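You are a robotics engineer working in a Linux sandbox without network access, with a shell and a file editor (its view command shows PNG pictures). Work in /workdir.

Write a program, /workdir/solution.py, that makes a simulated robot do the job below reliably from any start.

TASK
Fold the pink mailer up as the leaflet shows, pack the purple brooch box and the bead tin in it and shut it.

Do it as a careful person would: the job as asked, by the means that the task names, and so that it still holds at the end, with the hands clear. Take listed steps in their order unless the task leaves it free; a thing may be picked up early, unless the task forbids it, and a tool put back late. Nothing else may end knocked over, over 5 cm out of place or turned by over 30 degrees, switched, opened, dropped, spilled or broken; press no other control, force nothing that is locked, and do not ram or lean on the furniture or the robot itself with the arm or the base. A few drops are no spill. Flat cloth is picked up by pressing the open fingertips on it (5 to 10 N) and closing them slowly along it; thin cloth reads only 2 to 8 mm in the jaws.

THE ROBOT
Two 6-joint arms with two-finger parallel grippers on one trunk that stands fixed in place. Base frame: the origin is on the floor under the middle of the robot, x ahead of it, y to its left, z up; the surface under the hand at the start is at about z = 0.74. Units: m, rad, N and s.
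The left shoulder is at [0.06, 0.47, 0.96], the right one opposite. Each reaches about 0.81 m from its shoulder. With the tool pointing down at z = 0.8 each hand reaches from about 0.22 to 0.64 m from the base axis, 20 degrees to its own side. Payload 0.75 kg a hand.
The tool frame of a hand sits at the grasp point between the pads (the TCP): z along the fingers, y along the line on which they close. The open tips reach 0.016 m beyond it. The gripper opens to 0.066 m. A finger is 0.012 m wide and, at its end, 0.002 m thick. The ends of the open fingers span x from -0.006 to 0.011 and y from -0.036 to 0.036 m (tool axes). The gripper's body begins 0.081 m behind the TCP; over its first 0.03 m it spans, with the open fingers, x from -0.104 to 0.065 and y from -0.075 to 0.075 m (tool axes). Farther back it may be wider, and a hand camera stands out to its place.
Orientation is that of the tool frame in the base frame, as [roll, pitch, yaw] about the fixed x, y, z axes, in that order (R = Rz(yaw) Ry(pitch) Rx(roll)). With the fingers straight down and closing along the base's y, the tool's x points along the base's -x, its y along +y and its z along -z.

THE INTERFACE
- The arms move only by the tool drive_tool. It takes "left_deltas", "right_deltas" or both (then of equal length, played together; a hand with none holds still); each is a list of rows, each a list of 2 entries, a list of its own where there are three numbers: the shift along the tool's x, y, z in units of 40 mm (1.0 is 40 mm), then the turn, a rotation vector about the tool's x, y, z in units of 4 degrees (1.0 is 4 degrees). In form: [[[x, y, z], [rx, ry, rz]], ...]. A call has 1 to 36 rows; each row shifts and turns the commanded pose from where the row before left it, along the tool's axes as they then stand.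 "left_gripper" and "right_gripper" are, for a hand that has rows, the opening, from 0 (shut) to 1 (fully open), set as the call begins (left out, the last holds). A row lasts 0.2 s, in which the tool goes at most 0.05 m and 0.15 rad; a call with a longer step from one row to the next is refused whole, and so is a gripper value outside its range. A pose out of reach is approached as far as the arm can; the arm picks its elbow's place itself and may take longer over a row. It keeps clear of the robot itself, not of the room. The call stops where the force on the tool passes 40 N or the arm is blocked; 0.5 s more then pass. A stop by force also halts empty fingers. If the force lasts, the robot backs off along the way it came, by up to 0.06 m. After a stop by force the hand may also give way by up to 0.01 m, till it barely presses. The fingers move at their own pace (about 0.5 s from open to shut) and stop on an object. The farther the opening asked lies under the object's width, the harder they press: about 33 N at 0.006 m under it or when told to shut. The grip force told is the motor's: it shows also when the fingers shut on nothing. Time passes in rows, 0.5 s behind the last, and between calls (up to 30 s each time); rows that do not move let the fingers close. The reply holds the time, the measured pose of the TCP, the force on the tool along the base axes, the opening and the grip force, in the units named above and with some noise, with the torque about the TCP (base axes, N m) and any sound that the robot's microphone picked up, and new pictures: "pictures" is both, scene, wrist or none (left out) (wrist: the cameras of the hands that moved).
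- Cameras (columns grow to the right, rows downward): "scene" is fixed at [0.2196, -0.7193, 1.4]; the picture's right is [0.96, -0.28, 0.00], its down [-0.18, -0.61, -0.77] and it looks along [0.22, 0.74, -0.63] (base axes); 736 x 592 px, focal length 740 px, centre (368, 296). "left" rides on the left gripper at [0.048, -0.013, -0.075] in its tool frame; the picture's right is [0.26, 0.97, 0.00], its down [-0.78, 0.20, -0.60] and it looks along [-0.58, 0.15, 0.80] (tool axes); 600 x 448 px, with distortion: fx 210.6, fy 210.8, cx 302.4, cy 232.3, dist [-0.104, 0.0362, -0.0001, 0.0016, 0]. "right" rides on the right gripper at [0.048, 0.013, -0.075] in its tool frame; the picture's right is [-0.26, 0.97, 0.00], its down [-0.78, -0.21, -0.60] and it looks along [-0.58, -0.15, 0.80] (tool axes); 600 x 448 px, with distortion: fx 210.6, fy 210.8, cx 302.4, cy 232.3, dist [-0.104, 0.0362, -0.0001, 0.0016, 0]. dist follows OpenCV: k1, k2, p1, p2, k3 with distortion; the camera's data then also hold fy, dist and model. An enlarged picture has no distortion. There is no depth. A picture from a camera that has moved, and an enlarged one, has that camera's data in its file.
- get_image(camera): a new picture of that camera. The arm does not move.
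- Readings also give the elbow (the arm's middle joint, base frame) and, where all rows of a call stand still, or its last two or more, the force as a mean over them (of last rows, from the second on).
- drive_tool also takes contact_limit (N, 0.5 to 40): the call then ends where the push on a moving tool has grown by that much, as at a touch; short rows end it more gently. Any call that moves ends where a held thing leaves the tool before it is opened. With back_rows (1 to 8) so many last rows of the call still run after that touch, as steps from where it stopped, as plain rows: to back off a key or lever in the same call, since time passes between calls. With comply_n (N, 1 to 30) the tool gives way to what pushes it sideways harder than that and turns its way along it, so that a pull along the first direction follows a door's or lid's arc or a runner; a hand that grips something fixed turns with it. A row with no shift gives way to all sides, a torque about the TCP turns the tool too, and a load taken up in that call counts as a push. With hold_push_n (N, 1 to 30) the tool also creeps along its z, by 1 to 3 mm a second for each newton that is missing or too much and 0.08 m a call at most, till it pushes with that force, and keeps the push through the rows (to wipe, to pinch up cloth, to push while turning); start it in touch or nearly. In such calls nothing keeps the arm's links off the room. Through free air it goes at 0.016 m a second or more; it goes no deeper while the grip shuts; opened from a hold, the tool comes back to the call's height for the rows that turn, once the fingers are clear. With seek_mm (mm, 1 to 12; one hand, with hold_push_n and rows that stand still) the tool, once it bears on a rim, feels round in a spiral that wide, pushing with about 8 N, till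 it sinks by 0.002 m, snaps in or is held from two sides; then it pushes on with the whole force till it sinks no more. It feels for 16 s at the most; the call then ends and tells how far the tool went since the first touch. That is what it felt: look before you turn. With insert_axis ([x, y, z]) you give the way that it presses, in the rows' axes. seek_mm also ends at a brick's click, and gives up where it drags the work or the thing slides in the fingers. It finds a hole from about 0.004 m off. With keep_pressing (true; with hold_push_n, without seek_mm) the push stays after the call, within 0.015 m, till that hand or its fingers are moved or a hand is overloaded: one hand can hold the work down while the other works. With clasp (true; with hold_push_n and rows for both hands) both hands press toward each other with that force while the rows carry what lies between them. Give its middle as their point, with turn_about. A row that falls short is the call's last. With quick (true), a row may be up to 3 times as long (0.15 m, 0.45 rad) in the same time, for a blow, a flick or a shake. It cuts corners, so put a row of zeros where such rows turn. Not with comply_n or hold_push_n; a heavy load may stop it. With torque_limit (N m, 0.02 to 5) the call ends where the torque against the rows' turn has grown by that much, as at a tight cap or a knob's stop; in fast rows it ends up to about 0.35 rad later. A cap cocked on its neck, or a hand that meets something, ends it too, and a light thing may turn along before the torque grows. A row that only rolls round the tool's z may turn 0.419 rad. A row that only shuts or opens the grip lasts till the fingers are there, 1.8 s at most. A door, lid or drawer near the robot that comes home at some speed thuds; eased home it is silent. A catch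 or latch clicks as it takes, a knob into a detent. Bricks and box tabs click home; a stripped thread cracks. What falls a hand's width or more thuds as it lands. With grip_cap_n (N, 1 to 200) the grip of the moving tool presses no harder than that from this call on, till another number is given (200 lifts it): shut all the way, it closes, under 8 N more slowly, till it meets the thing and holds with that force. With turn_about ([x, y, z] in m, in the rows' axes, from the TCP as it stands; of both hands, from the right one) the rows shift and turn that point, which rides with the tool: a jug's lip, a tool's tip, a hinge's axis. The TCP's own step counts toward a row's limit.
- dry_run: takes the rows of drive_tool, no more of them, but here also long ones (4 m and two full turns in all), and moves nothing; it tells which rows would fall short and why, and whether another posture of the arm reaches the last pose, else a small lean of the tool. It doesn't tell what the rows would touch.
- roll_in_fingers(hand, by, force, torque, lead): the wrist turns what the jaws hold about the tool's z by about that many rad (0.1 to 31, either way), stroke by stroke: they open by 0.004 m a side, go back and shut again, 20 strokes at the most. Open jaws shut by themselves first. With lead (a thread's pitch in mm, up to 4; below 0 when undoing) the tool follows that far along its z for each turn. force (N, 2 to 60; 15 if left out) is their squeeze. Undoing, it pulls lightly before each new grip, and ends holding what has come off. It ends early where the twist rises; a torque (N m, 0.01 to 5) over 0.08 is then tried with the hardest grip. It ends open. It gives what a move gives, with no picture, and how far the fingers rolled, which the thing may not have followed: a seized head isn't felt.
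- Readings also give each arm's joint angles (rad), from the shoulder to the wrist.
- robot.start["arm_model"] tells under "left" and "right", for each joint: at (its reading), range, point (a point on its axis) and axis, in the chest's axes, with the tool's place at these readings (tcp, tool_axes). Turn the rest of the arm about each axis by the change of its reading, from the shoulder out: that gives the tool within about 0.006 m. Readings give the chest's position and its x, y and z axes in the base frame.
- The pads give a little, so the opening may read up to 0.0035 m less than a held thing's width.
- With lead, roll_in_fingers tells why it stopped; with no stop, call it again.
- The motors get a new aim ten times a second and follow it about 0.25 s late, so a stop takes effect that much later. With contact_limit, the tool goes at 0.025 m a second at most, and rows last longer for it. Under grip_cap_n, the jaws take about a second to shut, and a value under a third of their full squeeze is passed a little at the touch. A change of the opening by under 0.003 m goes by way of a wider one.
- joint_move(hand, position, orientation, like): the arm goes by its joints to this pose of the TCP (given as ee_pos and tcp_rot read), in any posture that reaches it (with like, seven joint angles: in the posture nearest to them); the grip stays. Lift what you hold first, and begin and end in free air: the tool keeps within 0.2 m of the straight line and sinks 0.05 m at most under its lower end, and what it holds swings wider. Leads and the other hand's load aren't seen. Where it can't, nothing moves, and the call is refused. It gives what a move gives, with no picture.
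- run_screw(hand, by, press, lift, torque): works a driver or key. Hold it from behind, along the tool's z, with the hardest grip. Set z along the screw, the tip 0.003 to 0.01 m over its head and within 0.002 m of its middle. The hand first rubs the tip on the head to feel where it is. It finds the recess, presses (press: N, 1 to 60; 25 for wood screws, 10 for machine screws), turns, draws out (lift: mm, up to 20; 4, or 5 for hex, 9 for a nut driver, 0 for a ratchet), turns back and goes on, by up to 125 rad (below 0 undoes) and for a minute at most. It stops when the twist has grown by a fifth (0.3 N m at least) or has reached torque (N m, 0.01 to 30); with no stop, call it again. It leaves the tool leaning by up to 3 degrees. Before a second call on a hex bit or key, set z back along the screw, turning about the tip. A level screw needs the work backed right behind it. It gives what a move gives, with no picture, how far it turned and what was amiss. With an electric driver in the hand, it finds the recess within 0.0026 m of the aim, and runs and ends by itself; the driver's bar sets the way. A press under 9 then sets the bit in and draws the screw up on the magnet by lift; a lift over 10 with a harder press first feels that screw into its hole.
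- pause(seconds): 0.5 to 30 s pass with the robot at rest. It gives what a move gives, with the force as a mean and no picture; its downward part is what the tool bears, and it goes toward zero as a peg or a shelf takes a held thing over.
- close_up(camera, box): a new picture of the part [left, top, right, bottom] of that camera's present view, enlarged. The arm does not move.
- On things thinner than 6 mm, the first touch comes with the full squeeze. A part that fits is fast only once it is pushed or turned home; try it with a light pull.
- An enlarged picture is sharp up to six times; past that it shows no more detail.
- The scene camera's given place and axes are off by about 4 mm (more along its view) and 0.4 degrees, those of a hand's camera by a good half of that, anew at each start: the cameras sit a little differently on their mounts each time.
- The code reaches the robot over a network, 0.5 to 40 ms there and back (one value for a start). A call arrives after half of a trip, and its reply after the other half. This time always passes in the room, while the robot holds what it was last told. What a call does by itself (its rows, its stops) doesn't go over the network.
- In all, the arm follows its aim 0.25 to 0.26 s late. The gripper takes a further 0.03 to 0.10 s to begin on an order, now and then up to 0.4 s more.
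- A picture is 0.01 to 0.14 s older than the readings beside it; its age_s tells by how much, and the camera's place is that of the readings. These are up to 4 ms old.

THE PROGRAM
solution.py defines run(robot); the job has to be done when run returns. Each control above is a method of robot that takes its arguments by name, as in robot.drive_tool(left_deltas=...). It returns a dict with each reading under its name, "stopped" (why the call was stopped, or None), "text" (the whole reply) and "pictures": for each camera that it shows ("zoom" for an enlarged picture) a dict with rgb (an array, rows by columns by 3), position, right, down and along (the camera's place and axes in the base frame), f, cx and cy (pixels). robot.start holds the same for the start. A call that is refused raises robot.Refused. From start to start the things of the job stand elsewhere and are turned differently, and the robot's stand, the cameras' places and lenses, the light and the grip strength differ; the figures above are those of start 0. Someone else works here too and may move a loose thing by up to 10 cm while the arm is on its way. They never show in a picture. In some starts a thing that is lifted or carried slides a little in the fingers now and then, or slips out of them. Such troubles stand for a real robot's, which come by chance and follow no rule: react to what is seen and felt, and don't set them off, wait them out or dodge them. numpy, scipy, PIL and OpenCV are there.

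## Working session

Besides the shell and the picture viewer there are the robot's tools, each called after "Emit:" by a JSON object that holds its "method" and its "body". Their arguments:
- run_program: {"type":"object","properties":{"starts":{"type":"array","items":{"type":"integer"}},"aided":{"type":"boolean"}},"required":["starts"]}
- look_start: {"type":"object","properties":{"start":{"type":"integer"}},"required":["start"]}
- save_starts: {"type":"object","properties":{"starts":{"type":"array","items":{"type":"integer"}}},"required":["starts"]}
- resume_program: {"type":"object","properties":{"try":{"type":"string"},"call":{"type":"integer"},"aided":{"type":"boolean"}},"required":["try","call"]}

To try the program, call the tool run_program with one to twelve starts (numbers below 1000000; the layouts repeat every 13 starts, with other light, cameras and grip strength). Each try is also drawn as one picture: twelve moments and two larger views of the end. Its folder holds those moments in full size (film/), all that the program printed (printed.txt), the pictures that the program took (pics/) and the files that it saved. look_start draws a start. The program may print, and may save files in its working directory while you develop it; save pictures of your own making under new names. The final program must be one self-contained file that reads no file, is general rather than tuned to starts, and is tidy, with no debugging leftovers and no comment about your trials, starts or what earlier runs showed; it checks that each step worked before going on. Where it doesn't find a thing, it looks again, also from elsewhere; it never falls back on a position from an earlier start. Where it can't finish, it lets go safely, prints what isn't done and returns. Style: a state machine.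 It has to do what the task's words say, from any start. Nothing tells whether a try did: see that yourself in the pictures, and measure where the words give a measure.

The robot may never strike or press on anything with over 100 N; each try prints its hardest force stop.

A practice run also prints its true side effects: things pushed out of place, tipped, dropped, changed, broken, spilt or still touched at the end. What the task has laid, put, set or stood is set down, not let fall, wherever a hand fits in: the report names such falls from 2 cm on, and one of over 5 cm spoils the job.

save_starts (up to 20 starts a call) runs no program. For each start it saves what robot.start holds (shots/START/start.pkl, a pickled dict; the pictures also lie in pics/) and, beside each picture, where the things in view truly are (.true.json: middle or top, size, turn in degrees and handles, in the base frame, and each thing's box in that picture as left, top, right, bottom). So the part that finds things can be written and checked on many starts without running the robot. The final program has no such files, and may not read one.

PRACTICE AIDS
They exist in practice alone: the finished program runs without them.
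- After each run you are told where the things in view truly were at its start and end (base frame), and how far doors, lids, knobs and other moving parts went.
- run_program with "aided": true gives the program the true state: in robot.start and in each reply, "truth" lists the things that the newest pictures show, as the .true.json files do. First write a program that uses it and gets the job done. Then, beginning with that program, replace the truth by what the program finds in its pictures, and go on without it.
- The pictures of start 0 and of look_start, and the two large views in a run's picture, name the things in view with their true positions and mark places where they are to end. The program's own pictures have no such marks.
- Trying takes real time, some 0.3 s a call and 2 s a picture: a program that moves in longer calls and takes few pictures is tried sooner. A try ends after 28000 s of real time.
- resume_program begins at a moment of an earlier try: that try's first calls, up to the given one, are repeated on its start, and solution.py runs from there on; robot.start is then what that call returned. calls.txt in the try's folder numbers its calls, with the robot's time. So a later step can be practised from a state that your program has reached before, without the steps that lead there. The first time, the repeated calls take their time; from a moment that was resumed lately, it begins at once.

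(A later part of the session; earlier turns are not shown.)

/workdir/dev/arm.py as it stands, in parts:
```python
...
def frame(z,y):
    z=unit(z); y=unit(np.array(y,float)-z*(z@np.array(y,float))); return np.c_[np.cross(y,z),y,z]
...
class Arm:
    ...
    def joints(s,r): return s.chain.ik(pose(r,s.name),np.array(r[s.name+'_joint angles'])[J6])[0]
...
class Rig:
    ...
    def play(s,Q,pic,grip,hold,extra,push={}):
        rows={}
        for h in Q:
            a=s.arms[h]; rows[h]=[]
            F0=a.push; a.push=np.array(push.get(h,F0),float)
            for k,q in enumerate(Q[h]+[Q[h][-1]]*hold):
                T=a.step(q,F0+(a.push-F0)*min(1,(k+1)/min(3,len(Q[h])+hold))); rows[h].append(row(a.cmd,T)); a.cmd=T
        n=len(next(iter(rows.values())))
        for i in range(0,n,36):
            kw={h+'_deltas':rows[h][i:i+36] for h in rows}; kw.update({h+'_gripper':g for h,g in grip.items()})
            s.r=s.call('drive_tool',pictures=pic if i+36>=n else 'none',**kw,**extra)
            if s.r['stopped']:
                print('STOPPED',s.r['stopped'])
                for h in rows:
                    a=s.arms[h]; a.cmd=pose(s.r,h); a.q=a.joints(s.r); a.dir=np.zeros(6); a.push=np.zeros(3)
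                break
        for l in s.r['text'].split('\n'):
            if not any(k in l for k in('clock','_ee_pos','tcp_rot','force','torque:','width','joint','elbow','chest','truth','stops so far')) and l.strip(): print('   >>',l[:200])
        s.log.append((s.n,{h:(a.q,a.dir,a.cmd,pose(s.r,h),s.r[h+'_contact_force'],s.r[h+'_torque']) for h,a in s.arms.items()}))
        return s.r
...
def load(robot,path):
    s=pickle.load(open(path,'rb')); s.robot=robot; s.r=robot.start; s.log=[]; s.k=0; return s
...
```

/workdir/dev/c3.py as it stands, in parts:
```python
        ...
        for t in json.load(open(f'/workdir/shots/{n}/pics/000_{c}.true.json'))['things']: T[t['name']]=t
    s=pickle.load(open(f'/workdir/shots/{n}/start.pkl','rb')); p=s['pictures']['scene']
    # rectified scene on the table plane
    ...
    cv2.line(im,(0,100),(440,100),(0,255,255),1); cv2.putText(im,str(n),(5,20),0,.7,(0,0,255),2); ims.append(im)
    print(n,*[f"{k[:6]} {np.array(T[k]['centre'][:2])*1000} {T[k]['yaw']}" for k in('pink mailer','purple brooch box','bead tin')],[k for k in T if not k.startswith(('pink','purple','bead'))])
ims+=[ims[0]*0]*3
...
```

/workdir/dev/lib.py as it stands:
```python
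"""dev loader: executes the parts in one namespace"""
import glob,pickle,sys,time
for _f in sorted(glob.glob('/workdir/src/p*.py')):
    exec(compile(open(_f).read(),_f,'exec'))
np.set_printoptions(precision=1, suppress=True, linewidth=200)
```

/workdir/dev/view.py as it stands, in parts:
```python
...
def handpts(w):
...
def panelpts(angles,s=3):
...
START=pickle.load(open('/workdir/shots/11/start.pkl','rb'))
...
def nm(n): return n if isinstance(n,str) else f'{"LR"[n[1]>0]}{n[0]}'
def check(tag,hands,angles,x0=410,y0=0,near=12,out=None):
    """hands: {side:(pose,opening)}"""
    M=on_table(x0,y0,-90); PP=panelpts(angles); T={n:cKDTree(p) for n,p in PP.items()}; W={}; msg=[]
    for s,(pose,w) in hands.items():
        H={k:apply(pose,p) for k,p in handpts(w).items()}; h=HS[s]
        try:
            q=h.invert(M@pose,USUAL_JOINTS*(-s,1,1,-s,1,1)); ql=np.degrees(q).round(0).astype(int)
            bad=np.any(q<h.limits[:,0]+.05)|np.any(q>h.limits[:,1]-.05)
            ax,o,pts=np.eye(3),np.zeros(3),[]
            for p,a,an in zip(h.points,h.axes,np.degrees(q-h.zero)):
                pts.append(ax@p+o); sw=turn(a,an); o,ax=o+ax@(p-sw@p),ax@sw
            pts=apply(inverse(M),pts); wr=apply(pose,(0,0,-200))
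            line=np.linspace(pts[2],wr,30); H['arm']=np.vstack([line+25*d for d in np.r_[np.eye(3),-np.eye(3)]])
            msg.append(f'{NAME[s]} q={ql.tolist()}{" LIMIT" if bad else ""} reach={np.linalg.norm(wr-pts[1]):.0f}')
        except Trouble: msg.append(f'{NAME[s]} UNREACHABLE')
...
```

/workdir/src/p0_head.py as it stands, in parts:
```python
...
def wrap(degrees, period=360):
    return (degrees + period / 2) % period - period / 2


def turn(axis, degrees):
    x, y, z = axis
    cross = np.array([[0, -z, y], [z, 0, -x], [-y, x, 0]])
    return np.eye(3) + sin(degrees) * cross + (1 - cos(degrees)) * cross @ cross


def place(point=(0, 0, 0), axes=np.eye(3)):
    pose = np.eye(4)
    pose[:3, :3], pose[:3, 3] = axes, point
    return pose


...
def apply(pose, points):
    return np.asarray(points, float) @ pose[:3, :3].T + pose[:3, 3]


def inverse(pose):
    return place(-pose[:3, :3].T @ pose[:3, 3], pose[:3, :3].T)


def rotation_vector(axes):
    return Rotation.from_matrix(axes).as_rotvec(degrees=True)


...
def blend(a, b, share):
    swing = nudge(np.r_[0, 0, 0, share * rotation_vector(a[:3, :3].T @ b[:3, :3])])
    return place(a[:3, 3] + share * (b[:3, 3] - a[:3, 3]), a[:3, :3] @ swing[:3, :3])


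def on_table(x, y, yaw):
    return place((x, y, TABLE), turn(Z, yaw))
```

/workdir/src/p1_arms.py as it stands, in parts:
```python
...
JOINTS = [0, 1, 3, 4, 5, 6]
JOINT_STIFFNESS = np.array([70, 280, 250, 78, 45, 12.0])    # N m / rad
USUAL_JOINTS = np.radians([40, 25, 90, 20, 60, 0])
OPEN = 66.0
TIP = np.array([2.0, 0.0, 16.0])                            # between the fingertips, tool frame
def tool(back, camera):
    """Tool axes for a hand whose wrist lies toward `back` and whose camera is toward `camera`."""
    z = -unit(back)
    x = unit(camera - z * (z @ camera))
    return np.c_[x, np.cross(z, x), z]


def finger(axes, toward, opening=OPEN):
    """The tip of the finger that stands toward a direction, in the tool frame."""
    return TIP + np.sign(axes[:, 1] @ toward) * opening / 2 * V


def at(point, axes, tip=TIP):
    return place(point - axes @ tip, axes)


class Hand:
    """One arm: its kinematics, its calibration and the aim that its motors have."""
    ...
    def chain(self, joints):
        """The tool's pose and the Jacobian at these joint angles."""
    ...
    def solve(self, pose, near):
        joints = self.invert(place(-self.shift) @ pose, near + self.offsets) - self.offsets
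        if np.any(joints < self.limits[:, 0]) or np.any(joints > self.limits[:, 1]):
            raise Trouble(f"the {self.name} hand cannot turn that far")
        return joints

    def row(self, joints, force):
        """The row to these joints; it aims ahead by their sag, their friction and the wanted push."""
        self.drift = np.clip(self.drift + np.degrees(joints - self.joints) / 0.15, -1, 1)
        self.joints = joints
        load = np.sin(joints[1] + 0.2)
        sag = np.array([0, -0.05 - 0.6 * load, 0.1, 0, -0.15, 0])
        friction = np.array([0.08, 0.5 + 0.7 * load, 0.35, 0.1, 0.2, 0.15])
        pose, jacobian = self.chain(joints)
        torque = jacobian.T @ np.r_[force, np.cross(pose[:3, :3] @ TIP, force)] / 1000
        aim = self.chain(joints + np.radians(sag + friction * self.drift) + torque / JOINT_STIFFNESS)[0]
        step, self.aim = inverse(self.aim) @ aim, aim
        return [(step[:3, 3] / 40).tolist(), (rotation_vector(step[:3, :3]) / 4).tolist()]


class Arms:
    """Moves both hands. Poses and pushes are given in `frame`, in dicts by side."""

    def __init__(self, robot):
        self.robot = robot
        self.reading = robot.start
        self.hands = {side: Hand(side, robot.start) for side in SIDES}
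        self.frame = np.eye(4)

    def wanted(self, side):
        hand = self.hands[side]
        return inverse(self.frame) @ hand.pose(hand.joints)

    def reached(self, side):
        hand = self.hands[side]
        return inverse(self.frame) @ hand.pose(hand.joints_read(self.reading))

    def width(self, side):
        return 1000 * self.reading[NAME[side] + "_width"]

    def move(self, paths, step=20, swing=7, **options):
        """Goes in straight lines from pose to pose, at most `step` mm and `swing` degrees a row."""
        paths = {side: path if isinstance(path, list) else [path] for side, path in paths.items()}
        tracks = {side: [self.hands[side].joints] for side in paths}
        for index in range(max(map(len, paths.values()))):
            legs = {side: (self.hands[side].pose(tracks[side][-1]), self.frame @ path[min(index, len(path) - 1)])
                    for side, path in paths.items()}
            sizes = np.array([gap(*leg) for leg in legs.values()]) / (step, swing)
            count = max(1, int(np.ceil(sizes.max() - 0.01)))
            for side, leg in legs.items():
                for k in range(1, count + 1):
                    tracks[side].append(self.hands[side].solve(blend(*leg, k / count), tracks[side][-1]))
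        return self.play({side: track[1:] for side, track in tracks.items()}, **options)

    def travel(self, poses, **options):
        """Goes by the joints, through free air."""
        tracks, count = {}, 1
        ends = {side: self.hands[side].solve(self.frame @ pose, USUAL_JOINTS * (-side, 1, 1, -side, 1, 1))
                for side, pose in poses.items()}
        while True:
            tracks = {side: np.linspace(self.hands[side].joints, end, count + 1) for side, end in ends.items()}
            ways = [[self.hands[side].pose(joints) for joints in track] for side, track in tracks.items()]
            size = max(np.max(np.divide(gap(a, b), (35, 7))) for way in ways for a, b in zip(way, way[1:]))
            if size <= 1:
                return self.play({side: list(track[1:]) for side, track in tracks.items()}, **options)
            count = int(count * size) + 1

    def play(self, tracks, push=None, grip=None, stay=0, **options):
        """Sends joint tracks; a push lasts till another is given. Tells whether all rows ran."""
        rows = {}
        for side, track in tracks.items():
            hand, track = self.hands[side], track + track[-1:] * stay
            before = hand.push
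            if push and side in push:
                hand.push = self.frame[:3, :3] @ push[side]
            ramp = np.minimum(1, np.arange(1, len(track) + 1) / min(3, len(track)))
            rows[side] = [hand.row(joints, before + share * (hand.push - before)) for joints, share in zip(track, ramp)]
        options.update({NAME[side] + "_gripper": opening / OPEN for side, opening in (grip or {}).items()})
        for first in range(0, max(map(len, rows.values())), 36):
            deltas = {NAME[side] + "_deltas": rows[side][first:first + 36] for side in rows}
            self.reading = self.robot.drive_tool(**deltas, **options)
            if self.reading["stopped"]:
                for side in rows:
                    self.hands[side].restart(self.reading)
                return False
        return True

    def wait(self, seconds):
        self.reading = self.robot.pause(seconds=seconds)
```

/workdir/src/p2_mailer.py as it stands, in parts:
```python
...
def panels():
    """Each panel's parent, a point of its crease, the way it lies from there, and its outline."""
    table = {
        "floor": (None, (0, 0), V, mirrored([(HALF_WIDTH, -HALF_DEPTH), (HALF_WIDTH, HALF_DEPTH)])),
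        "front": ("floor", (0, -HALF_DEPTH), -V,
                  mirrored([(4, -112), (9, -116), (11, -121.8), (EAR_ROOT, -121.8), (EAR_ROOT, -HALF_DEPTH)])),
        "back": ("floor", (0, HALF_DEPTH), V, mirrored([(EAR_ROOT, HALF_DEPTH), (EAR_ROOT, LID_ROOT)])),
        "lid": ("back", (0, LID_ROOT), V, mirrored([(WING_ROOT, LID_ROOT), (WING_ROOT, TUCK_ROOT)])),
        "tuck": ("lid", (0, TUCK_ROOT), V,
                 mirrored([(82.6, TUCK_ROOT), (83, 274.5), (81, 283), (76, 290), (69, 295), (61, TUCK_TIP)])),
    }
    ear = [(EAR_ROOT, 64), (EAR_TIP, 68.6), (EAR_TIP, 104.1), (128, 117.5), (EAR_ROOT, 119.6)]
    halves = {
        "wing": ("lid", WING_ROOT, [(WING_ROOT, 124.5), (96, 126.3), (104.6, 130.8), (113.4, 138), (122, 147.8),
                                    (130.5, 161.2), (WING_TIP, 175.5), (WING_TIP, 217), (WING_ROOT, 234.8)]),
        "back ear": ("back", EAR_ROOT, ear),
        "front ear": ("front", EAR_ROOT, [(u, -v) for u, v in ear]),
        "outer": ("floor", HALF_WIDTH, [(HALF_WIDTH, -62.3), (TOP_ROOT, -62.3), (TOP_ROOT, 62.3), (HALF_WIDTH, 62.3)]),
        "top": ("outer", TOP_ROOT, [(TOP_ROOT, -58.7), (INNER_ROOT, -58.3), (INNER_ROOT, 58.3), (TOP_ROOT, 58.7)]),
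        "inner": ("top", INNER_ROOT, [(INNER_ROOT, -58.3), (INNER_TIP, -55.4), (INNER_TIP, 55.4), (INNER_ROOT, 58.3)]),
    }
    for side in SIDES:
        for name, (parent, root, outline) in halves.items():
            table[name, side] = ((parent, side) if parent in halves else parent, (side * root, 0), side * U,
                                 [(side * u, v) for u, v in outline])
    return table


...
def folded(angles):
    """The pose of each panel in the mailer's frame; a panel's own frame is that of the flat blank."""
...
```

View /workdir/v/a.png

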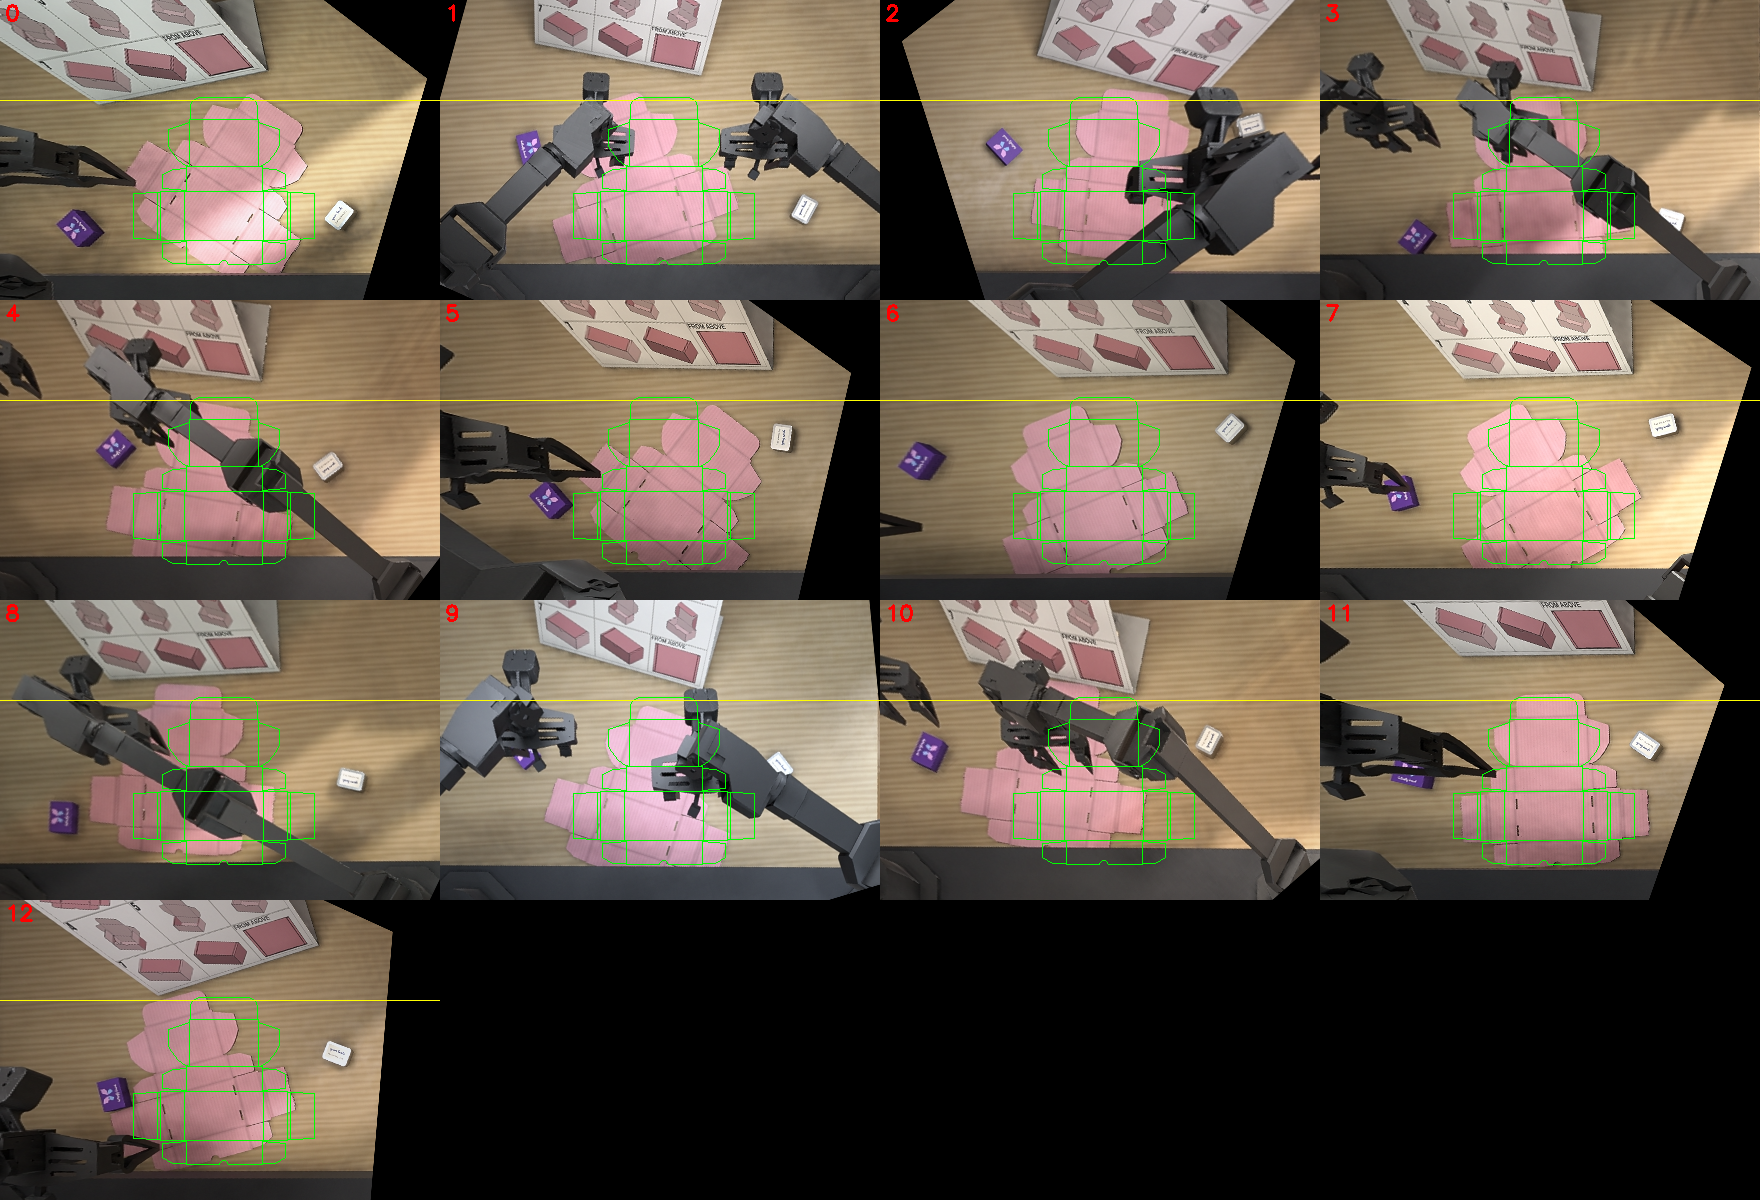

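```bash
cd /workdir/src && python3 - <<'E'
s=open('p1_arms.py').read()
s=s.replace('''        ends = {side: self.hands[side].solve(self.frame @ pose, USUAL_JOINTS * (-side, 1, 1, -side, 1, 1))
                for side, pose in poses.items()}
''','''        ends = {side: self.hands[side].solve(self.frame @ pose, USUAL_JOINTS) for side, pose in poses.items()}
''').replace("        tracks, count = {}, 1\n","        count = 1\n")
s=s.replace("    return place(point - axes @ tip, axes)\n\n\nclass Hand","    return place(np.subtract(point, axes @ tip), axes)\n\n\nclass Hand")
open('p1_arms.py','w').write(s)
s=open('../dev/view.py').read().replace("USUAL_JOINTS*(-s,1,1,-s,1,1)","USUAL_JOINTS")
open('../dev/view.py','w').write(s)
E
cat > p5_moves.py <<'E'
# ---------------------------------------------------------------- ways of handling card

NO_PUSH = np.zeros(3)
WORK_PLACE = 410.0


def leaning(side, lean, toward_lid=0):
    """The direction from fingertips to wrist, leaning outward and turned toward the lid."""
    return np.array([side * sin(lean) * cos(toward_lid), sin(lean) * sin(toward_lid), cos(lean)])


def sweep(start, end, step=15):
    return np.linspace(start, end, int(np.ceil(abs(end - start) / step)) + 1)[1:]


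class Folder:
    """The moves that the steps of the job are made of."""

    def __init__(self, robot):
        self.arms = Arms(robot)
        self.angles = {name: 0.0 for name in CREASES}

    def tip(self, side, tip=TIP):
        return apply(self.arms.reached(side), tip)

    def shift(self, side, by, **options):
        return self.arms.move({side: place(by) @ self.arms.wanted(side)}, **options)

    def rise(self, *sides, height=90):
        """Lets go of any push and takes the fingertips straight up."""
        poses = {side: self.arms.wanted(side) for side in sides}
        paths = {side: place(Z * max(0, height - apply(pose, TIP)[2])) @ pose for side, pose in poses.items()}
        self.arms.move(paths, step=30, push={side: NO_PUSH for side in sides})

    def land(self, side, spot, axes, level, tip=TIP):
        """Comes down on a surface at about this level and tells where it was met."""
        self.arms.move({side: at((*spot, level + 7), axes, tip)}, push={side: NO_PUSH})
        self.arms.move({side: at((*spot, level - 1), axes, tip)}, step=4, push={side: -4 * Z}, stay=1)
        return self.tip(side, tip)[2]

    def hold(self, side, spot, back, force=18, opening=0, height=80):
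        """Pins the mailer to the table with the fingertips."""
        axes = tool(back, Z)
        self.arms.travel({side: at((*spot, height), axes)}, grip={side: opening})
        level = self.land(side, spot, axes, CARD + 2.5)
        self.arms.move({side: at((*spot, level), axes)}, push={side: -force * Z}, stay=2)

    def pry(self, side, root, way, length, camera, force=7, top=22, shorten=0):
        """Lifts a flat flap by the friction of a fingertip on its edge, till it keeps a little of the bend."""
        axes = tool(way * sin(6) + Z * cos(6), camera)
        tip = finger(axes, way)
        outside = root + way * (length + 3.5)
        self.arms.travel({side: at(outside + 80 * Z, axes, tip)}, grip={side: OPEN})
        level = self.land(side, outside[:2], axes, 1.5, tip) - 0.6

        def on_arc(angle, radius=length - shorten):
            return at(root + radius * (way * cos(angle) + Z * sin(angle)) + level * Z, axes, tip)

        self.arms.move({side: on_arc(0)}, push={side: -force * way - 2 * Z}, stay=3)
        self.arms.move({side: [on_arc(angle) for angle in sweep(0, top, 6)]}, step=14,
                       push={side: -force * (way * cos(top / 2) + Z * sin(top / 2))})
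        self.note('pried')
        self.arms.wait(4)
        self.arms.move({side: on_arc(top, length + 14)}, push={side: NO_PUSH}, stay=1)

    def scoop(self, side, root, way, length, camera, lean=48, depth=13):
        """Slides the lower finger under a raised edge; gives the poses that carry it round the crease."""
        axes = tool(way * sin(lean) + Z * cos(lean), camera)
        tip = finger(axes, way)
        outside = root + way * (length + 7)
        self.arms.move({side: at(outside + 30 * Z + 5 * way, axes, tip)}, grip={side: OPEN})
        level = self.land(side, outside[:2], axes, 2.5, tip)

        def on_arc(angle, radius=length - depth):
            return at(root + radius * (way * cos(angle) + Z * sin(angle)) + level * Z, axes, tip)

        self.arms.move({side: on_arc(0)}, step=4, push={side: -2 * way})
        return on_arc


E
cat > p6_steps.py <<'E'
# ---------------------------------------------------------------- the steps of the job

class Job(Folder):

    def aside(self, *sides):
        self.arms.travel({side: at((side * 230, -20, 170), tool(Z, -V)) for side in sides}, grip={side: OPEN for side in sides})

    def slide_to(self, goal, spots, force=8):
        """Drags the mailer under both hands to a pose on the table."""
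        arms = self.arms
        for side in SIDES:
            self.hold(side, spots[side], leaning(side, 15), force)
        start, held = arms.frame, {side: arms.wanted(side) for side in SIDES}
        shares = sweep(0, 1, 0.25)
        arms.move({side: [inverse(start) @ blend(start, goal, share) @ held[side] for share in shares] for side in SIDES},
                  step=10, swing=3, stay=1)
        arms.frame = goal
        self.rise(*SIDES)

    def raise_lid(self):
        """Takes the lid by its left wing and bends the back wall up with it."""
        arms, root, length = self.arms, np.array([-WING_ROOT, 196, 0]), WING_TIP - WING_ROOT
        self.hold(RIGHT, (60, 196), leaning(RIGHT, 35))
        self.pry(LEFT, root, -U, length, -V)
        on_arc = self.scoop(LEFT, root, -U, length, -V)
        arms.move({LEFT: [on_arc(15), on_arc(30)]}, step=6, push={LEFT: NO_PUSH})

        def on_wing(wall, wing, depth=20):
            pose = folded({"back": wall, ("wing", LEFT): wing})["wing", LEFT]
            return pose @ at((-WING_ROOT - depth, 190, CARD / 2), tool(-U, -V))

        arms.move({LEFT: on_wing(0, 36, 30)}, grip={LEFT: 26})
        arms.move({LEFT: on_wing(0, 36)}, grip={LEFT: 0}, stay=3)
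        self.angles["wing", LEFT] = 36
        self.note('gripped')
        self.rise(RIGHT, height=30)
        self.hold(RIGHT, (20, -30), leaning(RIGHT, 35, 8), 15, height=30)
        arms.move({LEFT: [on_wing(wall, 36 - 0.35 * wall) for wall in sweep(0, 80, 10)]}, step=12, push={LEFT: -2 * V})
        self.note('top')
        arms.wait(2)
        arms.move({LEFT: [on_wing(wall, 8) for wall in sweep(80, 48, 10)]}, step=12, push={LEFT: NO_PUSH})
        arms.move({LEFT: on_wing(45, 8)}, grip={LEFT: 40}, stay=2)
        arms.move({LEFT: on_wing(45, 8, 85)})
        self.angles.update({"back": 36, ("wing", LEFT): 24})
        self.rise(RIGHT, height=30)

    def crease_back(self, top=148):
        """Presses the back wall far enough over that it stands upright when let go."""
        arms, axes = self.arms, tool((-0.76, 0.48, 0.44), -Z)

        def on_wall(angle, u=-72, radius=48):
            return at((u, HALF_DEPTH + radius * cos(angle), radius * sin(angle)), axes)

        start = self.angles["back"] - 14
        self.hold(RIGHT, (20, -42), leaning(RIGHT, 37, 3), height=30)
        arms.move({LEFT: [on_wall(start, -200, 100), on_wall(start - 7, -150, 75)]}, grip={LEFT: 0})
        arms.move({LEFT: [on_wall(start)] + [on_wall(angle) for angle in sweep(start, 110)]}, step=8, push={LEFT: -3 * V})
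        arms.move({LEFT: on_wall(112)}, push={LEFT: -3 * V - 6 * Z}, stay=2)
        self.note('112')
        self.rise(RIGHT, height=15)
        self.note('free')
        self.shift(RIGHT, (170, 0, 40))
        arms.move({LEFT: [on_wall(angle) for angle in sweep(112, top, 9)]}, step=6, push={LEFT: -2 * V - 5 * Z})
        self.note('top')
        arms.wait(7)
        arms.move({LEFT: [on_wall(angle) for angle in sweep(top, 70)] + [on_wall(55, -190, 80)]}, step=10, push={LEFT: NO_PUSH})
        self.angles["back"] = 88
E
cat > ../dev/dev.py <<'E'
from lib import *
import os
def short(n): return ''.join(w[0] for w in n.split()[2:])
KEY={'bw':'back','fw':'front','l':'lid','tf':'tuck'}
for s,c in((-1,'l'),(1,'r')):
    for k,n in(('lw','wing'),('be','back ear'),('fe','front ear'),('ow','outer'),('wt','top'),('iw','inner')): KEY[c+k]=(n,s)
class Count:
    def __init__(s,robot,n): s.r=robot; s.n=n; s.start=robot.start; s.Refused=getattr(robot,'Refused',Exception)
    def __getattr__(s,k):
        def f(**kw):
            s.n+=1; r=getattr(s.r,k)(**kw)
            if r.get('stopped'): print(f'[{s.n}] STOPPED',r['stopped'])
            for l in r['text'].split('\n'):
                if k in('drive_tool','pause') and not any(w in l for w in('clock','_ee_pos','tcp_rot','force','torque:','width','joint','elbow','chest','truth','stops so far')) and l.strip(): print(f'   [{s.n}]>>',l[:160])
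            return r
        return f
def truth(job,tag,cams=('scene','left','right')):
    rb=job.arms.robot; A={}; T={}; pics={}
    for c in cams:
        r=rb.get_image(camera=c); p=r['pictures'][c]; pics[c]=p
        for t in r.get('truth',[]):
            T[t['name']]=t
            if 'now' in t: A[short(t['name'])]=t['now']
        im=p['rgb'][...,::-1].copy(); cv2.putText(im,f'{rb.n} {tag}',(5,22),0,0.7,(0,255,255),2); cv2.imwrite(f's{rb.n:03d}.jpg',im)
    job.arms.reading=r
    m=T.get('pink mailer'); o=f'[{rb.n} {r["clock"]:.0f}s] {tag}:'
    if m: o+=f" M={m['centre'][0]*1000:.0f},{m['centre'][1]*1000:.0f},{m['yaw']:.0f}"+(f" tilt{m['tilt']}" if m.get('tilt') else '')
    o+=''.join(f' {k}={v:.0f}' for k,v in sorted(A.items()) if abs(v)>1.5)
    return o,T,A,pics
class Dev(Job):
    cams=('scene',)
    def note(s,tag,cams=None):
        o,T,A,_=truth(s,tag,cams or s.cams)
        for side in SIDES:
            p=s.tip(side); w=apply(s.arms.wanted(side),TIP)
            if p[2]<150 or np.linalg.norm(p-w)>3: o+=f' |{NAME[side][0]} {p.round(0)} e{(p-w).round(1)} w{s.arms.width(side):.0f}'
        print(o)
    def look(s,tag='look'):
        o,T,A,pics=truth(s,tag); print(o); s.things=T
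        pickle.dump(dict(pics=pics,reading={k:v for k,v in s.arms.reading.items() if k!='pictures'},T=T,A=A,frame=s.arms.frame,angles=dict(s.angles)),open(f'look{s.arms.robot.n:03d}.pkl','wb'))
        if 'pink mailer' in T:
            m=T['pink mailer']; s.arms.frame=on_table(m['centre'][0]*1000,m['centre'][1]*1000,m['yaw'])
        s.angles.update({KEY[k]:v for k,v in A.items()})
    def save(s,name):
        a=s.arms; keep=a.robot,a.reading; s.n=a.robot.n; a.robot=a.reading=None
        pickle.dump(s.__dict__,open(name+'.pkl','wb')); a.robot,a.reading=keep; print('SAVED',name,'call',s.n)
def begin(robot,path=None,cls=Dev):
    if path:
        j=cls.__new__(cls); j.__dict__=pickle.load(open(path,'rb')); j.arms.robot=Count(robot,j.n); j.arms.reading=robot.start; return j
    j=cls(Count(robot,0))
    for s,off,xy in((-1,[0.45,-0.12,-0.28,0.37,-1.33,-0.89],[-3.4,1.0,0]),(1,[0.21,-0.13,0.25,-0.78,-0.46,1.22],[-1.7,-0.9,0])):
        j.arms.hands[s].offsets=np.radians(off); j.arms.hands[s].shift=np.array(xy)
    return j
E
cat > ../dev/fake.py <<'E'
from view import *
import view
class Fake:
    """follows the wanted joints exactly and reports what the hands come near"""
    def __init__(s): s.start=START; s.n=0; s.t=0; s.w={-1:66,1:66}; s.rows={-1:[],1:[]}; s.pts={}; s.out=[]
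    def read(s):
        r={'stopped':None,'text':'','clock':s.t}
        for side,h in s.job.arms.hands.items():
            P=h.chain(h.joints)[0]; q=np.zeros(7); q[JOINTS]=h.joints; n=NAME[side]
            r.update({n+'_ee_pos':P[:3,3]/1000,n+'_tcp_rot':Rotation.from_matrix(P[:3,:3]).as_euler('xyz'),n+'_joint angles':q,n+'_width':s.w[side]/1000})
        return r
    def pause(s,seconds): s.t+=seconds; s.n+=1; return s.read()
    def drive_tool(s,**kw):
        s.n+=1; job=s.job; M=job.arms.frame; T={n:cKDTree(p) for n,p in panelpts(job.angles).items()}; near={}; n=0; Q={}
        def rec(k,d,lim=7):
            if d<lim: near[k]=min(d,near.get(k,99))
        for side in SIDES:
            rows=kw.get(NAME[side]+'_deltas',[]); n=max(n,len(rows))
            if NAME[side]+'_gripper' in kw: s.w[side]=66*kw[NAME[side]+'_gripper']
            for a,b in rows:
                if np.linalg.norm(a)*40>50 or np.linalg.norm(b)*4>8.59: print('ROW TOO LONG',a,b)
            Q[side]=s.rows[side][:len(rows)]; s.rows[side]=s.rows[side][len(rows):]
        HP={side:handpts(s.w[side]) for side in SIDES}
        for i in range(n):
            W={}
            for side in SIDES:
                h=job.arms.hands[side]; q=Q[side][i] if Q[side] else h.joints; P=inverse(M)@h.pose(q); c='LR'[side>0]
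                W[side]={k:apply(P,p) for k,p in HP[side].items()}
                if not Q[side]: continue
                rec(c+' pitch',np.degrees(abs(q[4])),18); rec(c+' limit',np.degrees(min((q-h.limits[:,0]).min(),(h.limits[:,1]-q).min())),6); rec(c+' elbow',np.degrees(q[2]),42)
                for k,p in W[side].items():
                    for nn,t in T.items():
                        if k=='finger' and abs(job.angles.get(nn,0))<3 and t.data[:,2].max()<4: continue
                        rec(f'{c}{k}/{nm(nn)}',t.query(p,distance_upper_bound=12)[0].min()-1.4)
                    if k!='finger': rec(f'{c}{k}/table',p[:,2].min())
                    w_=apply(M,p); rec(f'{c}{k}/platform',np.hypot(np.maximum(w_[:,0]-178,0),np.maximum(w_[:,2]-833,0)).min(),12)
                    rec(f'{c}{k}/leaflet',(600+(w_[:,2]-740)*0.6-w_[:,0]).min(),10)
            rec('hands',cKDTree(np.vstack(list(W[-1].values()))).query(np.vstack(list(W[1].values())),distance_upper_bound=30)[0].min(),20)
        s.t+=0.2*n+0.5
        if near:
            f=sys._getframe(); L=[]
            while f:
                if 'p6_' in f.f_code.co_filename or 'p5_' in f.f_code.co_filename: L.append(f'{f.f_code.co_name}:{f.f_lineno}')
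                f=f.f_back
            print(f'{s.t:.0f}s','>'.join(L[::-1][:2]),' '.join(f'{k}={v:.0f}' for k,v in near.items()))
        return s.read()
class Dry(Job):
    def note(s,tag,cams=None): pass
    def look(s,tag=''): pass
    def land(s,side,spot,axes,level,tip=TIP): super().land(side,spot,axes,level,tip); return level
    def draw(s,tag,**angles):
        a=s.arms; check(tag,{k:(a.wanted(k),a.robot.w[k]) for k in SIDES},{**s.angles,**angles.get('a',{})},a.frame[0,3],a.frame[1,3],out=a.robot.out)
def dry(x0,angles={}):
    f=Fake(); j=Dry(f); f.job=j; j.arms.frame=on_table(x0,0,-90); j.angles.update(angles)
    for side,h in j.arms.hands.items():
        def row(q,F,h=h,side=side): f.rows[side].append(q); return Hand.row(h,q,F)
        h.row=row
    return j
E
cd ../dev; cat > c4.py <<'E'
from fake import *
j=dry(298)
j.aside(*SIDES); j.raise_lid(); j.arms.frame=on_table(320,0,-90); j.crease_back()
E
time python3 c4.py
```

```text
ROW TOO LONG [1.0921508183418198, 0.26573747507347606, -1.2169388554636213] [-0.6618317059822941, 0.7234807930201853, -0.25896019376878643]
39s raise_lid:38 Lfinger/Lwing=-1
53s crease_back:56 Lcam/table=4
58s crease_back:57 Lcam/table=3 Lfinger/Lback ear=-1 Lfinger/back=-1 Lfinger/Lwing=-1 Lfinger/lid=-1 Lroot/Lwing=-1 Lrail/Lwing=-1 Lbody/Lwing=5
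59s crease_back:58 Lrail/Lwing=-1
64s crease_back:63 Lrail/Lwing=-1 Lcam/Lback ear=-0
76s crease_back:66 Lrail/Lwing=-1 Lcam/Lback ear=-0 Lroot/Lwing=-1 Lfinger/Lwing=-1 Lfinger/back=5 Lfinger/Lback ear=6
real	0m2.425s
user	0m2.359s
sys	0m0.103s
```

```bash
cd /workdir/dev; ls ../src; sed -i "s/print('ROW TOO LONG',a,b)/print('ROW TOO LONG',s.n,side,rows.index([a,b]),len(rows),np.array(a)*40,np.array(b)*4)/" fake.py; python3 c4.py | head -3
```

```text
p0_head.py
p1_arms.py
p2_mailer.py
p5_moves.py
p6_steps.py
ROW TOO LONG 20 1 0 1 [ 43.7  10.6 -48.7] [-2.6  2.9 -1. ]
39s raise_lid:38 Lfinger/Lwing=-1
53s crease_back:56 Lcam/table=4
```

```bash
cd /workdir/src && python3 - <<'E'
s=open('p1_arms.py').read()
a=s.index('    def row(self, joints, force):'); b=s.index('class Arms:')
s=s[:a]+'''    def aim_at(self, joints, force):
        """The pose to command for these joints: ahead of them by sag, friction and the wanted push."""
        self.drift = np.clip(self.drift + np.degrees(joints - self.joints) / 0.15, -1, 1)
        self.joints = joints
        load = np.sin(joints[1] + 0.2)
        sag = np.array([0, -0.05 - 0.6 * load, 0.1, 0, -0.15, 0])
        friction = np.array([0.08, 0.5 + 0.7 * load, 0.35, 0.1, 0.2, 0.15])
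        pose, jacobian = self.chain(joints)
        torque = jacobian.T @ np.r_[force, np.cross(pose[:3, :3] @ TIP, force)] / 1000
        self.aim = self.chain(joints + np.radians(sag + friction * self.drift) + torque / JOINT_STIFFNESS)[0]
        return self.aim


def divide(legs, step, swing):
    """Cuts legs, a pair of poses a hand, into equally many pieces and gives the pose after each."""
    count = max(1, int(np.ceil(np.max(np.array([gap(*leg) for leg in legs.values()]) / (step, swing)) - 0.01)))
    return {side: [blend(*leg, k / count) for k in range(1, count + 1)] for side, leg in legs.items()}


def row(start, end):
    step = inverse(start) @ end
    return [(step[:3, 3] / 40).tolist(), (rotation_vector(step[:3, :3]) / 4).tolist()]


'''+s[b:]
a=s.index('            sizes = np.array('); b=s.index('        return self.play({side: track[1:] for')
s=s[:a]+'''            for side, poses in divide(legs, step, swing).items():
                for pose in poses:
                    tracks[side].append(self.hands[side].solve(pose, tracks[side][-1]))
'''+s[b:]
a=s.index('        rows = {}\n        for side, track in tracks'); b=s.index('        options.update({NAME')
s=s[:a]+'''        aims = {side: [self.hands[side].aim] for side in tracks}
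        length = max(map(len, tracks.values())) + stay
        before = {side: self.hands[side].push for side in tracks}
        for side, force in (push or {}).items():
            self.hands[side].push = self.frame[:3, :3] @ force
        for index in range(length):
            share, legs = min(1, (index + 1) / min(3, length)), {}
            for side, track in tracks.items():
                hand = self.hands[side]
                force = before[side] + share * (hand.push - before[side])
                legs[side] = aims[side][-1], hand.aim_at(track[min(index, len(track) - 1)], force)
            for side, poses in divide(legs, 48, 8.3).items():
                aims[side] += poses
        rows = {side: [row(*leg) for leg in zip(poses, poses[1:])] for side, poses in aims.items()}
'''+s[b:]
open('p1_arms.py','w').write(s)
s=open('p6_steps.py').read().replace("(-0.76, 0.48, 0.44)","(-0.72, 0.52, 0.46)")
open('p6_steps.py','w').write(s)
s=open('../dev/fake.py').read()
s=s.replace("            Q[side]=s.rows[side][:len(rows)]; s.rows[side]=s.rows[side][len(rows):]\n","            Q[side]=s.rows[side]; s.rows[side]=[]\n")
s=s.replace("        for i in range(n):\n","        for i in range(max(map(len,Q.values()))):\n")
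s=s.replace("return Hand.row(h,q,F)\n        h.row=row","return Hand.aim_at(h,q,F)\n        h.aim_at=row")
open('../dev/fake.py','w').write(s)
E
cd ../dev; python3 c4.py
cat > ../solution.py <<'E'
import sys
sys.path.insert(0,'/workdir/dev')
from dev import *
def run(robot):
    j=begin(robot)
    j.arms.frame=on_table(304,0,-88); j.aside(*SIDES); j.look()
    a=j.arms
    # park the tin
    t=j.things['bead tin']; p=np.array(t['centre'])*1000; yaw=wrap(t['yaw'],180)
    M=a.frame; a.frame=on_table(0,0,0); R=tool(Z,-turn(Z,yaw)@U); R2=tool(Z,-U)
    a.travel({1:at((p[0],p[1],60),R)}); a.move({1:at((p[0],p[1],5),R)},step=10); a.move({1:at((p[0],p[1],5),R)},grip={1:0},stay=3); print(a.width(1))
    a.move({1:[at((p[0],p[1],14),R),at((400,-430,14),R2),at((400,-430,5),R2)]}); a.move({1:at((400,-430,5),R2)},grip={1:66},stay=2); j.rise(1); a.frame=M
    j.aside(1); j.save('a')
    j.raise_lid(); j.look(); j.save('b')
    j.crease_back(); j.aside(*SIDES); j.look(); j.save('c')
E
```

```text
39s raise_lid:38 Lfinger/Lwing=-1
53s crease_back:56 Lcam/table=7
58s crease_back:57 Lcam/table=5 Lfinger/Lback ear=-1 Lfinger/back=-1 Lfinger/Lwing=-1 Lfinger/lid=-1 Lroot/Lwing=-1 Lrail/Lwing=-1 Lbrk/Lwing=3 Lbody/Lwing=1 Lrail/lid=4 Lcam/Lwing=7
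59s crease_back:58 Lfinger/Lwing=6 Lroot/Lwing=6 Lrail/Lwing=-0
64s crease_back:63 Lrail/Lwing=-1 Lcam/Lback ear=-1
77s crease_back:66 Lrail/Lwing=-1 Lcam/Lback ear=0 Lfinger/Lwing=-1 Lroot/Lwing=-1 Lcam/Lwing=7 Lfinger/back=6
```

Emit:
{"method": "run_program", "body": {"starts": [11], "aided": true}}

```text
start 11: the program crashed; ended at 2 s after 4 calls; force stops 0; side effects: none; picture: runs/021_start11/film.png
truly, at the start (base frame, m): pink mailer middle [0.304, 0.0, 0.741], turned -88.0 degrees; purple brooch box middle [0.402, 0.331, 0.749], turned -103.0 degrees; pink mailer inside top [0.308, 0.001, 0.743], turned -88.0 degrees; bead tin middle [0.474, -0.226, 0.748], turned 56.0 degrees; pink mailer right outer wall middle [0.31, -0.128, 0.741], turned to 0.0 degrees (shut 90.0, open 0.0); pink mailer right wall top middle [0.311, -0.162, 0.741], turned to 0.0 degrees (shut 90.0, open 0.0); pink mailer right back ear middle [0.4, -0.118, 0.741], turned to 0.0 degrees (shut 90.0, open 0.0); pink mailer right inner wall middle [0.313, -0.196, 0.741], turned to 0.0 degrees (shut 90.0, open 0.0); pink mailer right front ear middle [0.219, -0.126, 0.741], turned to -0.0 degrees (shut 90.0, open 0.0); pink mailer left back ear middle [0.39, 0.126, 0.741], turned to 0.0 degrees (shut 90.0, open 0.0); pink mailer left inner wall middle [0.296, 0.196, 0.741], turned to 0.0 degrees (shut 90.0, open 0.0); pink mailer left wall top middle [0.297, 0.163, 0.741], turned to 0.0 degrees (shut 90.0, open 0.0); pink mailer back wall middle [0.397, 0.004, 0.741], turned to -0.0 degrees (shut 90.0, open 0.0); pink mailer left outer wall middle [0.299, 0.129, 0.741], turned to 0.0 degrees (shut 90.0, open 0.0); pink mailer right lid wing middle [0.493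, -0.101, 0.741], turned to 0.0 degrees (shut 90.0, open 0.0); pink mailer front wall middle [0.213, -0.004, 0.741], turned to 0.0 degrees (shut 90.0, open 0.0)
truly, at the end (base frame, m): pink mailer middle [0.304, 0.0, 0.741], turned -88.0 degrees; purple brooch box middle [0.402, 0.331, 0.749], turned -103.0 degrees; pink mailer inside top [0.308, 0.001, 0.743], turned -88.0 degrees; bead tin middle [0.474, -0.226, 0.748], turned 56.0 degrees; pink mailer right inner wall middle [0.313, -0.196, 0.741], turned to 0.0 degrees (shut 90.0, open 0.0); pink mailer left inner wall middle [0.296, 0.196, 0.741], turned to 0.0 degrees (shut 90.0, open 0.0); pink mailer right wall top middle [0.311, -0.162, 0.741], turned to 0.0 degrees (shut 90.0, open 0.0); pink mailer left wall top middle [0.297, 0.163, 0.741], turned to 0.0 degrees (shut 90.0, open 0.0); pink mailer right outer wall middle [0.31, -0.128, 0.741], turned to 0.0 degrees (shut 90.0, open 0.0); pink mailer left outer wall middle [0.299, 0.129, 0.741], turned to 0.0 degrees (shut 90.0, open 0.0); pink mailer right front ear middle [0.219, -0.126, 0.741], turned to -0.0 degrees (shut 90.0, open 0.0); pink mailer left front ear middle [0.209, 0.119, 0.741], turned to -0.0 degrees (shut 90.0, open 0.0); pink mailer right back ear middle [0.4, -0.118, 0.741], turned to 0.0 degrees (shut 90.0, open 0.0); pink mailer left back ear middle [0.39, 0.126, 0.741], turned to 0.0 degrees (shut 90.0, open 0.0); pink mailer right lid wing middle [0.493, -0.101, 0.741], turned to 0.0 degrees (shut 90.0, open 0.0); pink mailer left lid wing middle [0.483, 0.118, 0.741], turned to 0.0 degrees (shut 90.0, open 0.0)
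truly, parts that move: pink mailer right outer wall turns from 90 (shut) to 0 (open) degrees: 0 at the start, 0 to 0 on the way, 0 at the end; pink mailer right wall top turns from 90 (shut) to 0 (open) degrees: 0 at the start, 0 to 0 on the way, 0 at the end; pink mailer right back ear turns from 90 (shut) to 0 (open) degrees: 0 at the start, 0 to 0 on the way, 0 at the end; pink mailer right inner wall turns from 90 (shut) to 0 (open) degrees: 0 at the start, 0 to 0 on the way, 0 at the end; pink mailer right front ear turns from 90 (shut) to 0 (open) degrees: -0 at the start, -0 to -0 on the way, -0 at the end; pink mailer left back ear turns from 90 (shut) to 0 (open) degrees: 0 at the start, 0 to 0 on the way, 0 at the end; pink mailer left inner wall turns from 90 (shut) to 0 (open) degrees: 0 at the start, 0 to 0 on the way, 0 at the end; pink mailer left wall top turns from 90 (shut) to 0 (open) degrees: 0 at the start, 0 to 0 on the way, 0 at the end
Traceback (most recent call last):
  File "solution.py", line 6, in run
    j.arms.frame=on_table(304,0,-88); j.aside(*SIDES); j.look()
                                                       ~~~~~~^^
  File "/workdir/dev/dev.py", line 39, in look
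    o,T,A,pics=truth(s,tag); print(o); s.things=T
               ~~~~~^^^^^^^
  File "/workdir/dev/dev.py", line 26, in truth
    m=T.get('pink mailer'); o=f'[{rb.n} {r["clock"]:.0f}s] {tag}:'
                                         ~^^^^^^^^^
KeyError: 'clock'
```

```bash
cd /workdir/dev; sed -i 's/    job.arms.reading=r$/    r=job.arms.reading/' dev.py; grep -n "r=job.arms" dev.py
```

```text
25:    r=job.arms.reading
```

Emit:
{"method": "run_program", "body": {"starts": [11], "aided": true}}

```text
start 11: the program ran to its end; ended at 99 s after 65 calls; force stops 0; side effects: none; picture: runs/022_start11/film.png
truly, at the start (base frame, m): pink mailer middle [0.304, 0.0, 0.741], turned -88.0 degrees; purple brooch box middle [0.402, 0.331, 0.749], turned -103.0 degrees; pink mailer inside top [0.308, 0.001, 0.743], turned -88.0 degrees; bead tin middle [0.474, -0.226, 0.748], turned 56.0 degrees; pink mailer right outer wall middle [0.31, -0.128, 0.741], turned to 0.0 degrees (shut 90.0, open 0.0); pink mailer right wall top middle [0.311, -0.162, 0.741], turned to 0.0 degrees (shut 90.0, open 0.0); pink mailer right back ear middle [0.4, -0.118, 0.741], turned to 0.0 degrees (shut 90.0, open 0.0); pink mailer right inner wall middle [0.313, -0.196, 0.741], turned to 0.0 degrees (shut 90.0, open 0.0); pink mailer right front ear middle [0.219, -0.126, 0.741], turned to -0.0 degrees (shut 90.0, open 0.0); pink mailer left back ear middle [0.39, 0.126, 0.741], turned to 0.0 degrees (shut 90.0, open 0.0); pink mailer left inner wall middle [0.296, 0.196, 0.741], turned to 0.0 degrees (shut 90.0, open 0.0); pink mailer left wall top middle [0.297, 0.163, 0.741], turned to 0.0 degrees (shut 90.0, open 0.0); pink mailer back wall middle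 [0.397, 0.004, 0.741], turned to -0.0 degrees (shut 90.0, open 0.0); pink mailer left outer wall middle [0.299, 0.129, 0.741], turned to 0.0 degrees (shut 90.0, open 0.0); pink mailer right lid wing middle [0.493, -0.101, 0.741], turned to 0.0 degrees (shut 90.0, open 0.0); pink mailer front wall middle [0.213, -0.004, 0.741], turned to 0.0 degrees (shut 90.0, open 0.0)
truly, at the end (base frame, m): pink mailer middle [0.256, -0.042, 0.741], turned -77.0 degrees; purple brooch box middle [0.402, 0.331, 0.749], turned -103.0 degrees; pink mailer inside top [0.259, -0.041, 0.743], turned -77.0 degrees; bead tin middle [0.397, -0.424, 0.748], turned 0.0 degrees; pink mailer right inner wall middle [0.3, -0.233, 0.743], turned to 0.1 degrees (shut 90.0, open 0.0); pink mailer left lid wing middle [0.376, 0.097, 0.827], turned to 20.7 degrees (shut 90.0, open 0.0); pink mailer right wall top middle [0.292, -0.2, 0.742], turned to 0.2 degrees (shut 90.0, open 0.0); pink mailer right outer wall middle [0.285, -0.167, 0.742], turned to 0.9 degrees (shut 90.0, open 0.0); pink mailer right back ear middle [0.364, -0.142, 0.761], turned to 1.2 degrees (shut 90.0, open 0.0); pink mailer right lid wing middle [0.43, -0.114, 0.821], turned to 1.2 degrees (shut 90.0, open 0.0); pink mailer left back ear middle [0.309, 0.096, 0.761], turned to 1.2 degrees (shut 90.0, open 0.0); pink mailer left inner wall middle [0.211, 0.149, 0.742], turned to -0.1 degrees (shut 90.0, open 0.0); pink mailer right front ear middle [0.195, -0.181, 0.743], turned to 1.2 degrees (shut 90.0, open 0.0); pink mailer left wall top middle [0.219, 0.117, 0.742], turned to -0.1 degrees (shut 90.0, open 0.0); pink mailer left outer wall middle [0.226, 0.084, 0.742], turned to 0.2 degrees (shut 90.0, open 0.0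); pink mailer back wall middle [0.338, -0.023, 0.761], turned to 40.3 degrees (shut 90.0, open 0.0)
truly, parts that move: pink mailer right outer wall turns from 90 (shut) to 0 (open) degrees: 0 at the start, 0 to 1.1 on the way, 0.9 at the end; pink mailer right wall top turns from 90 (shut) to 0 (open) degrees: 0 at the start, 0 to 0.2 on the way, 0.2 at the end; pink mailer right back ear turns from 90 (shut) to 0 (open) degrees: 0 at the start, 0 to 1.3 on the way, 1.2 at the end; pink mailer right inner wall turns from 90 (shut) to 0 (open) degrees: 0 at the start, 0 to 0.1 on the way, 0.1 at the end; pink mailer right front ear turns from 90 (shut) to 0 (open) degrees: -0 at the start, -0 to 1.2 on the way, 1.2 at the end; pink mailer left back ear turns from 90 (shut) to 0 (open) degrees: 0 at the start, 0 to 1.3 on the way, 1.2 at the end; pink mailer left inner wall turns from 90 (shut) to 0 (open) degrees: 0 at the start, -0.1 to 0 on the way, -0.1 at the end; pink mailer left wall top turns from 90 (shut) to 0 (open) degrees: 0 at the start, -0.1 to 0 on the way, -0.1 at the end
[4 2s] look: M=304,0,-88
44.8
SAVED a call 11
[21 29s] pried: M=305,0,-88 llw=21 |l [-101.  197.   24.] e[ 1.9  1.5 -0.8] w66 |r [ 59. 196.   6.] e[-0.9  0.4 -0.4] w0
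[31 44s] gripped: M=308,-1,-89 llw=33 |l [-108.  195.   20.] e[-5.6  5.5  6.8] w2 |r [ 64. 199.   6.] e[ 4.1  2.8 -0.6] w0
[38 54s] top: M=309,-4,-89 tilt2 bw=73 l=6 llw=12 |l [-111.   89.  132.] e[-5.1  7.6  3.3] w2 |r [ 19. -28.   7.] e[-0.8  2.2  1.3] w0
[46 62s] look: M=308,-6,-89 bw=33 llw=19
SAVED b call 46
[54 75s] 112: M=298,0,-82 bw=90 llw=21 |l [-73.  47.  46.] e[-1.3  3.   1.5] w0 |r [ 20. -45.   6.] e[-0.2 -3.  -0. ] w0
[56 76s] free: M=246,-36,-74 bw=46 llw=21 |l [-68.  37.  45.] e[ 4.4 -6.8  0.8] w0 |r [ 20. -41.  19.] e[-0.5  1.3  4. ] w0
[59 80s] top: M=243,-38,-72 bw=40 llw=21 |l [-71.  15.  18.] e[ 0.5 -5.4 -7.8] w0 |r [188. -44.  59.] e[-1.8 -1.5  3.8] w0
[65 99s] look: M=256,-42,-77 bw=40 llw=21
SAVED c call 65
```

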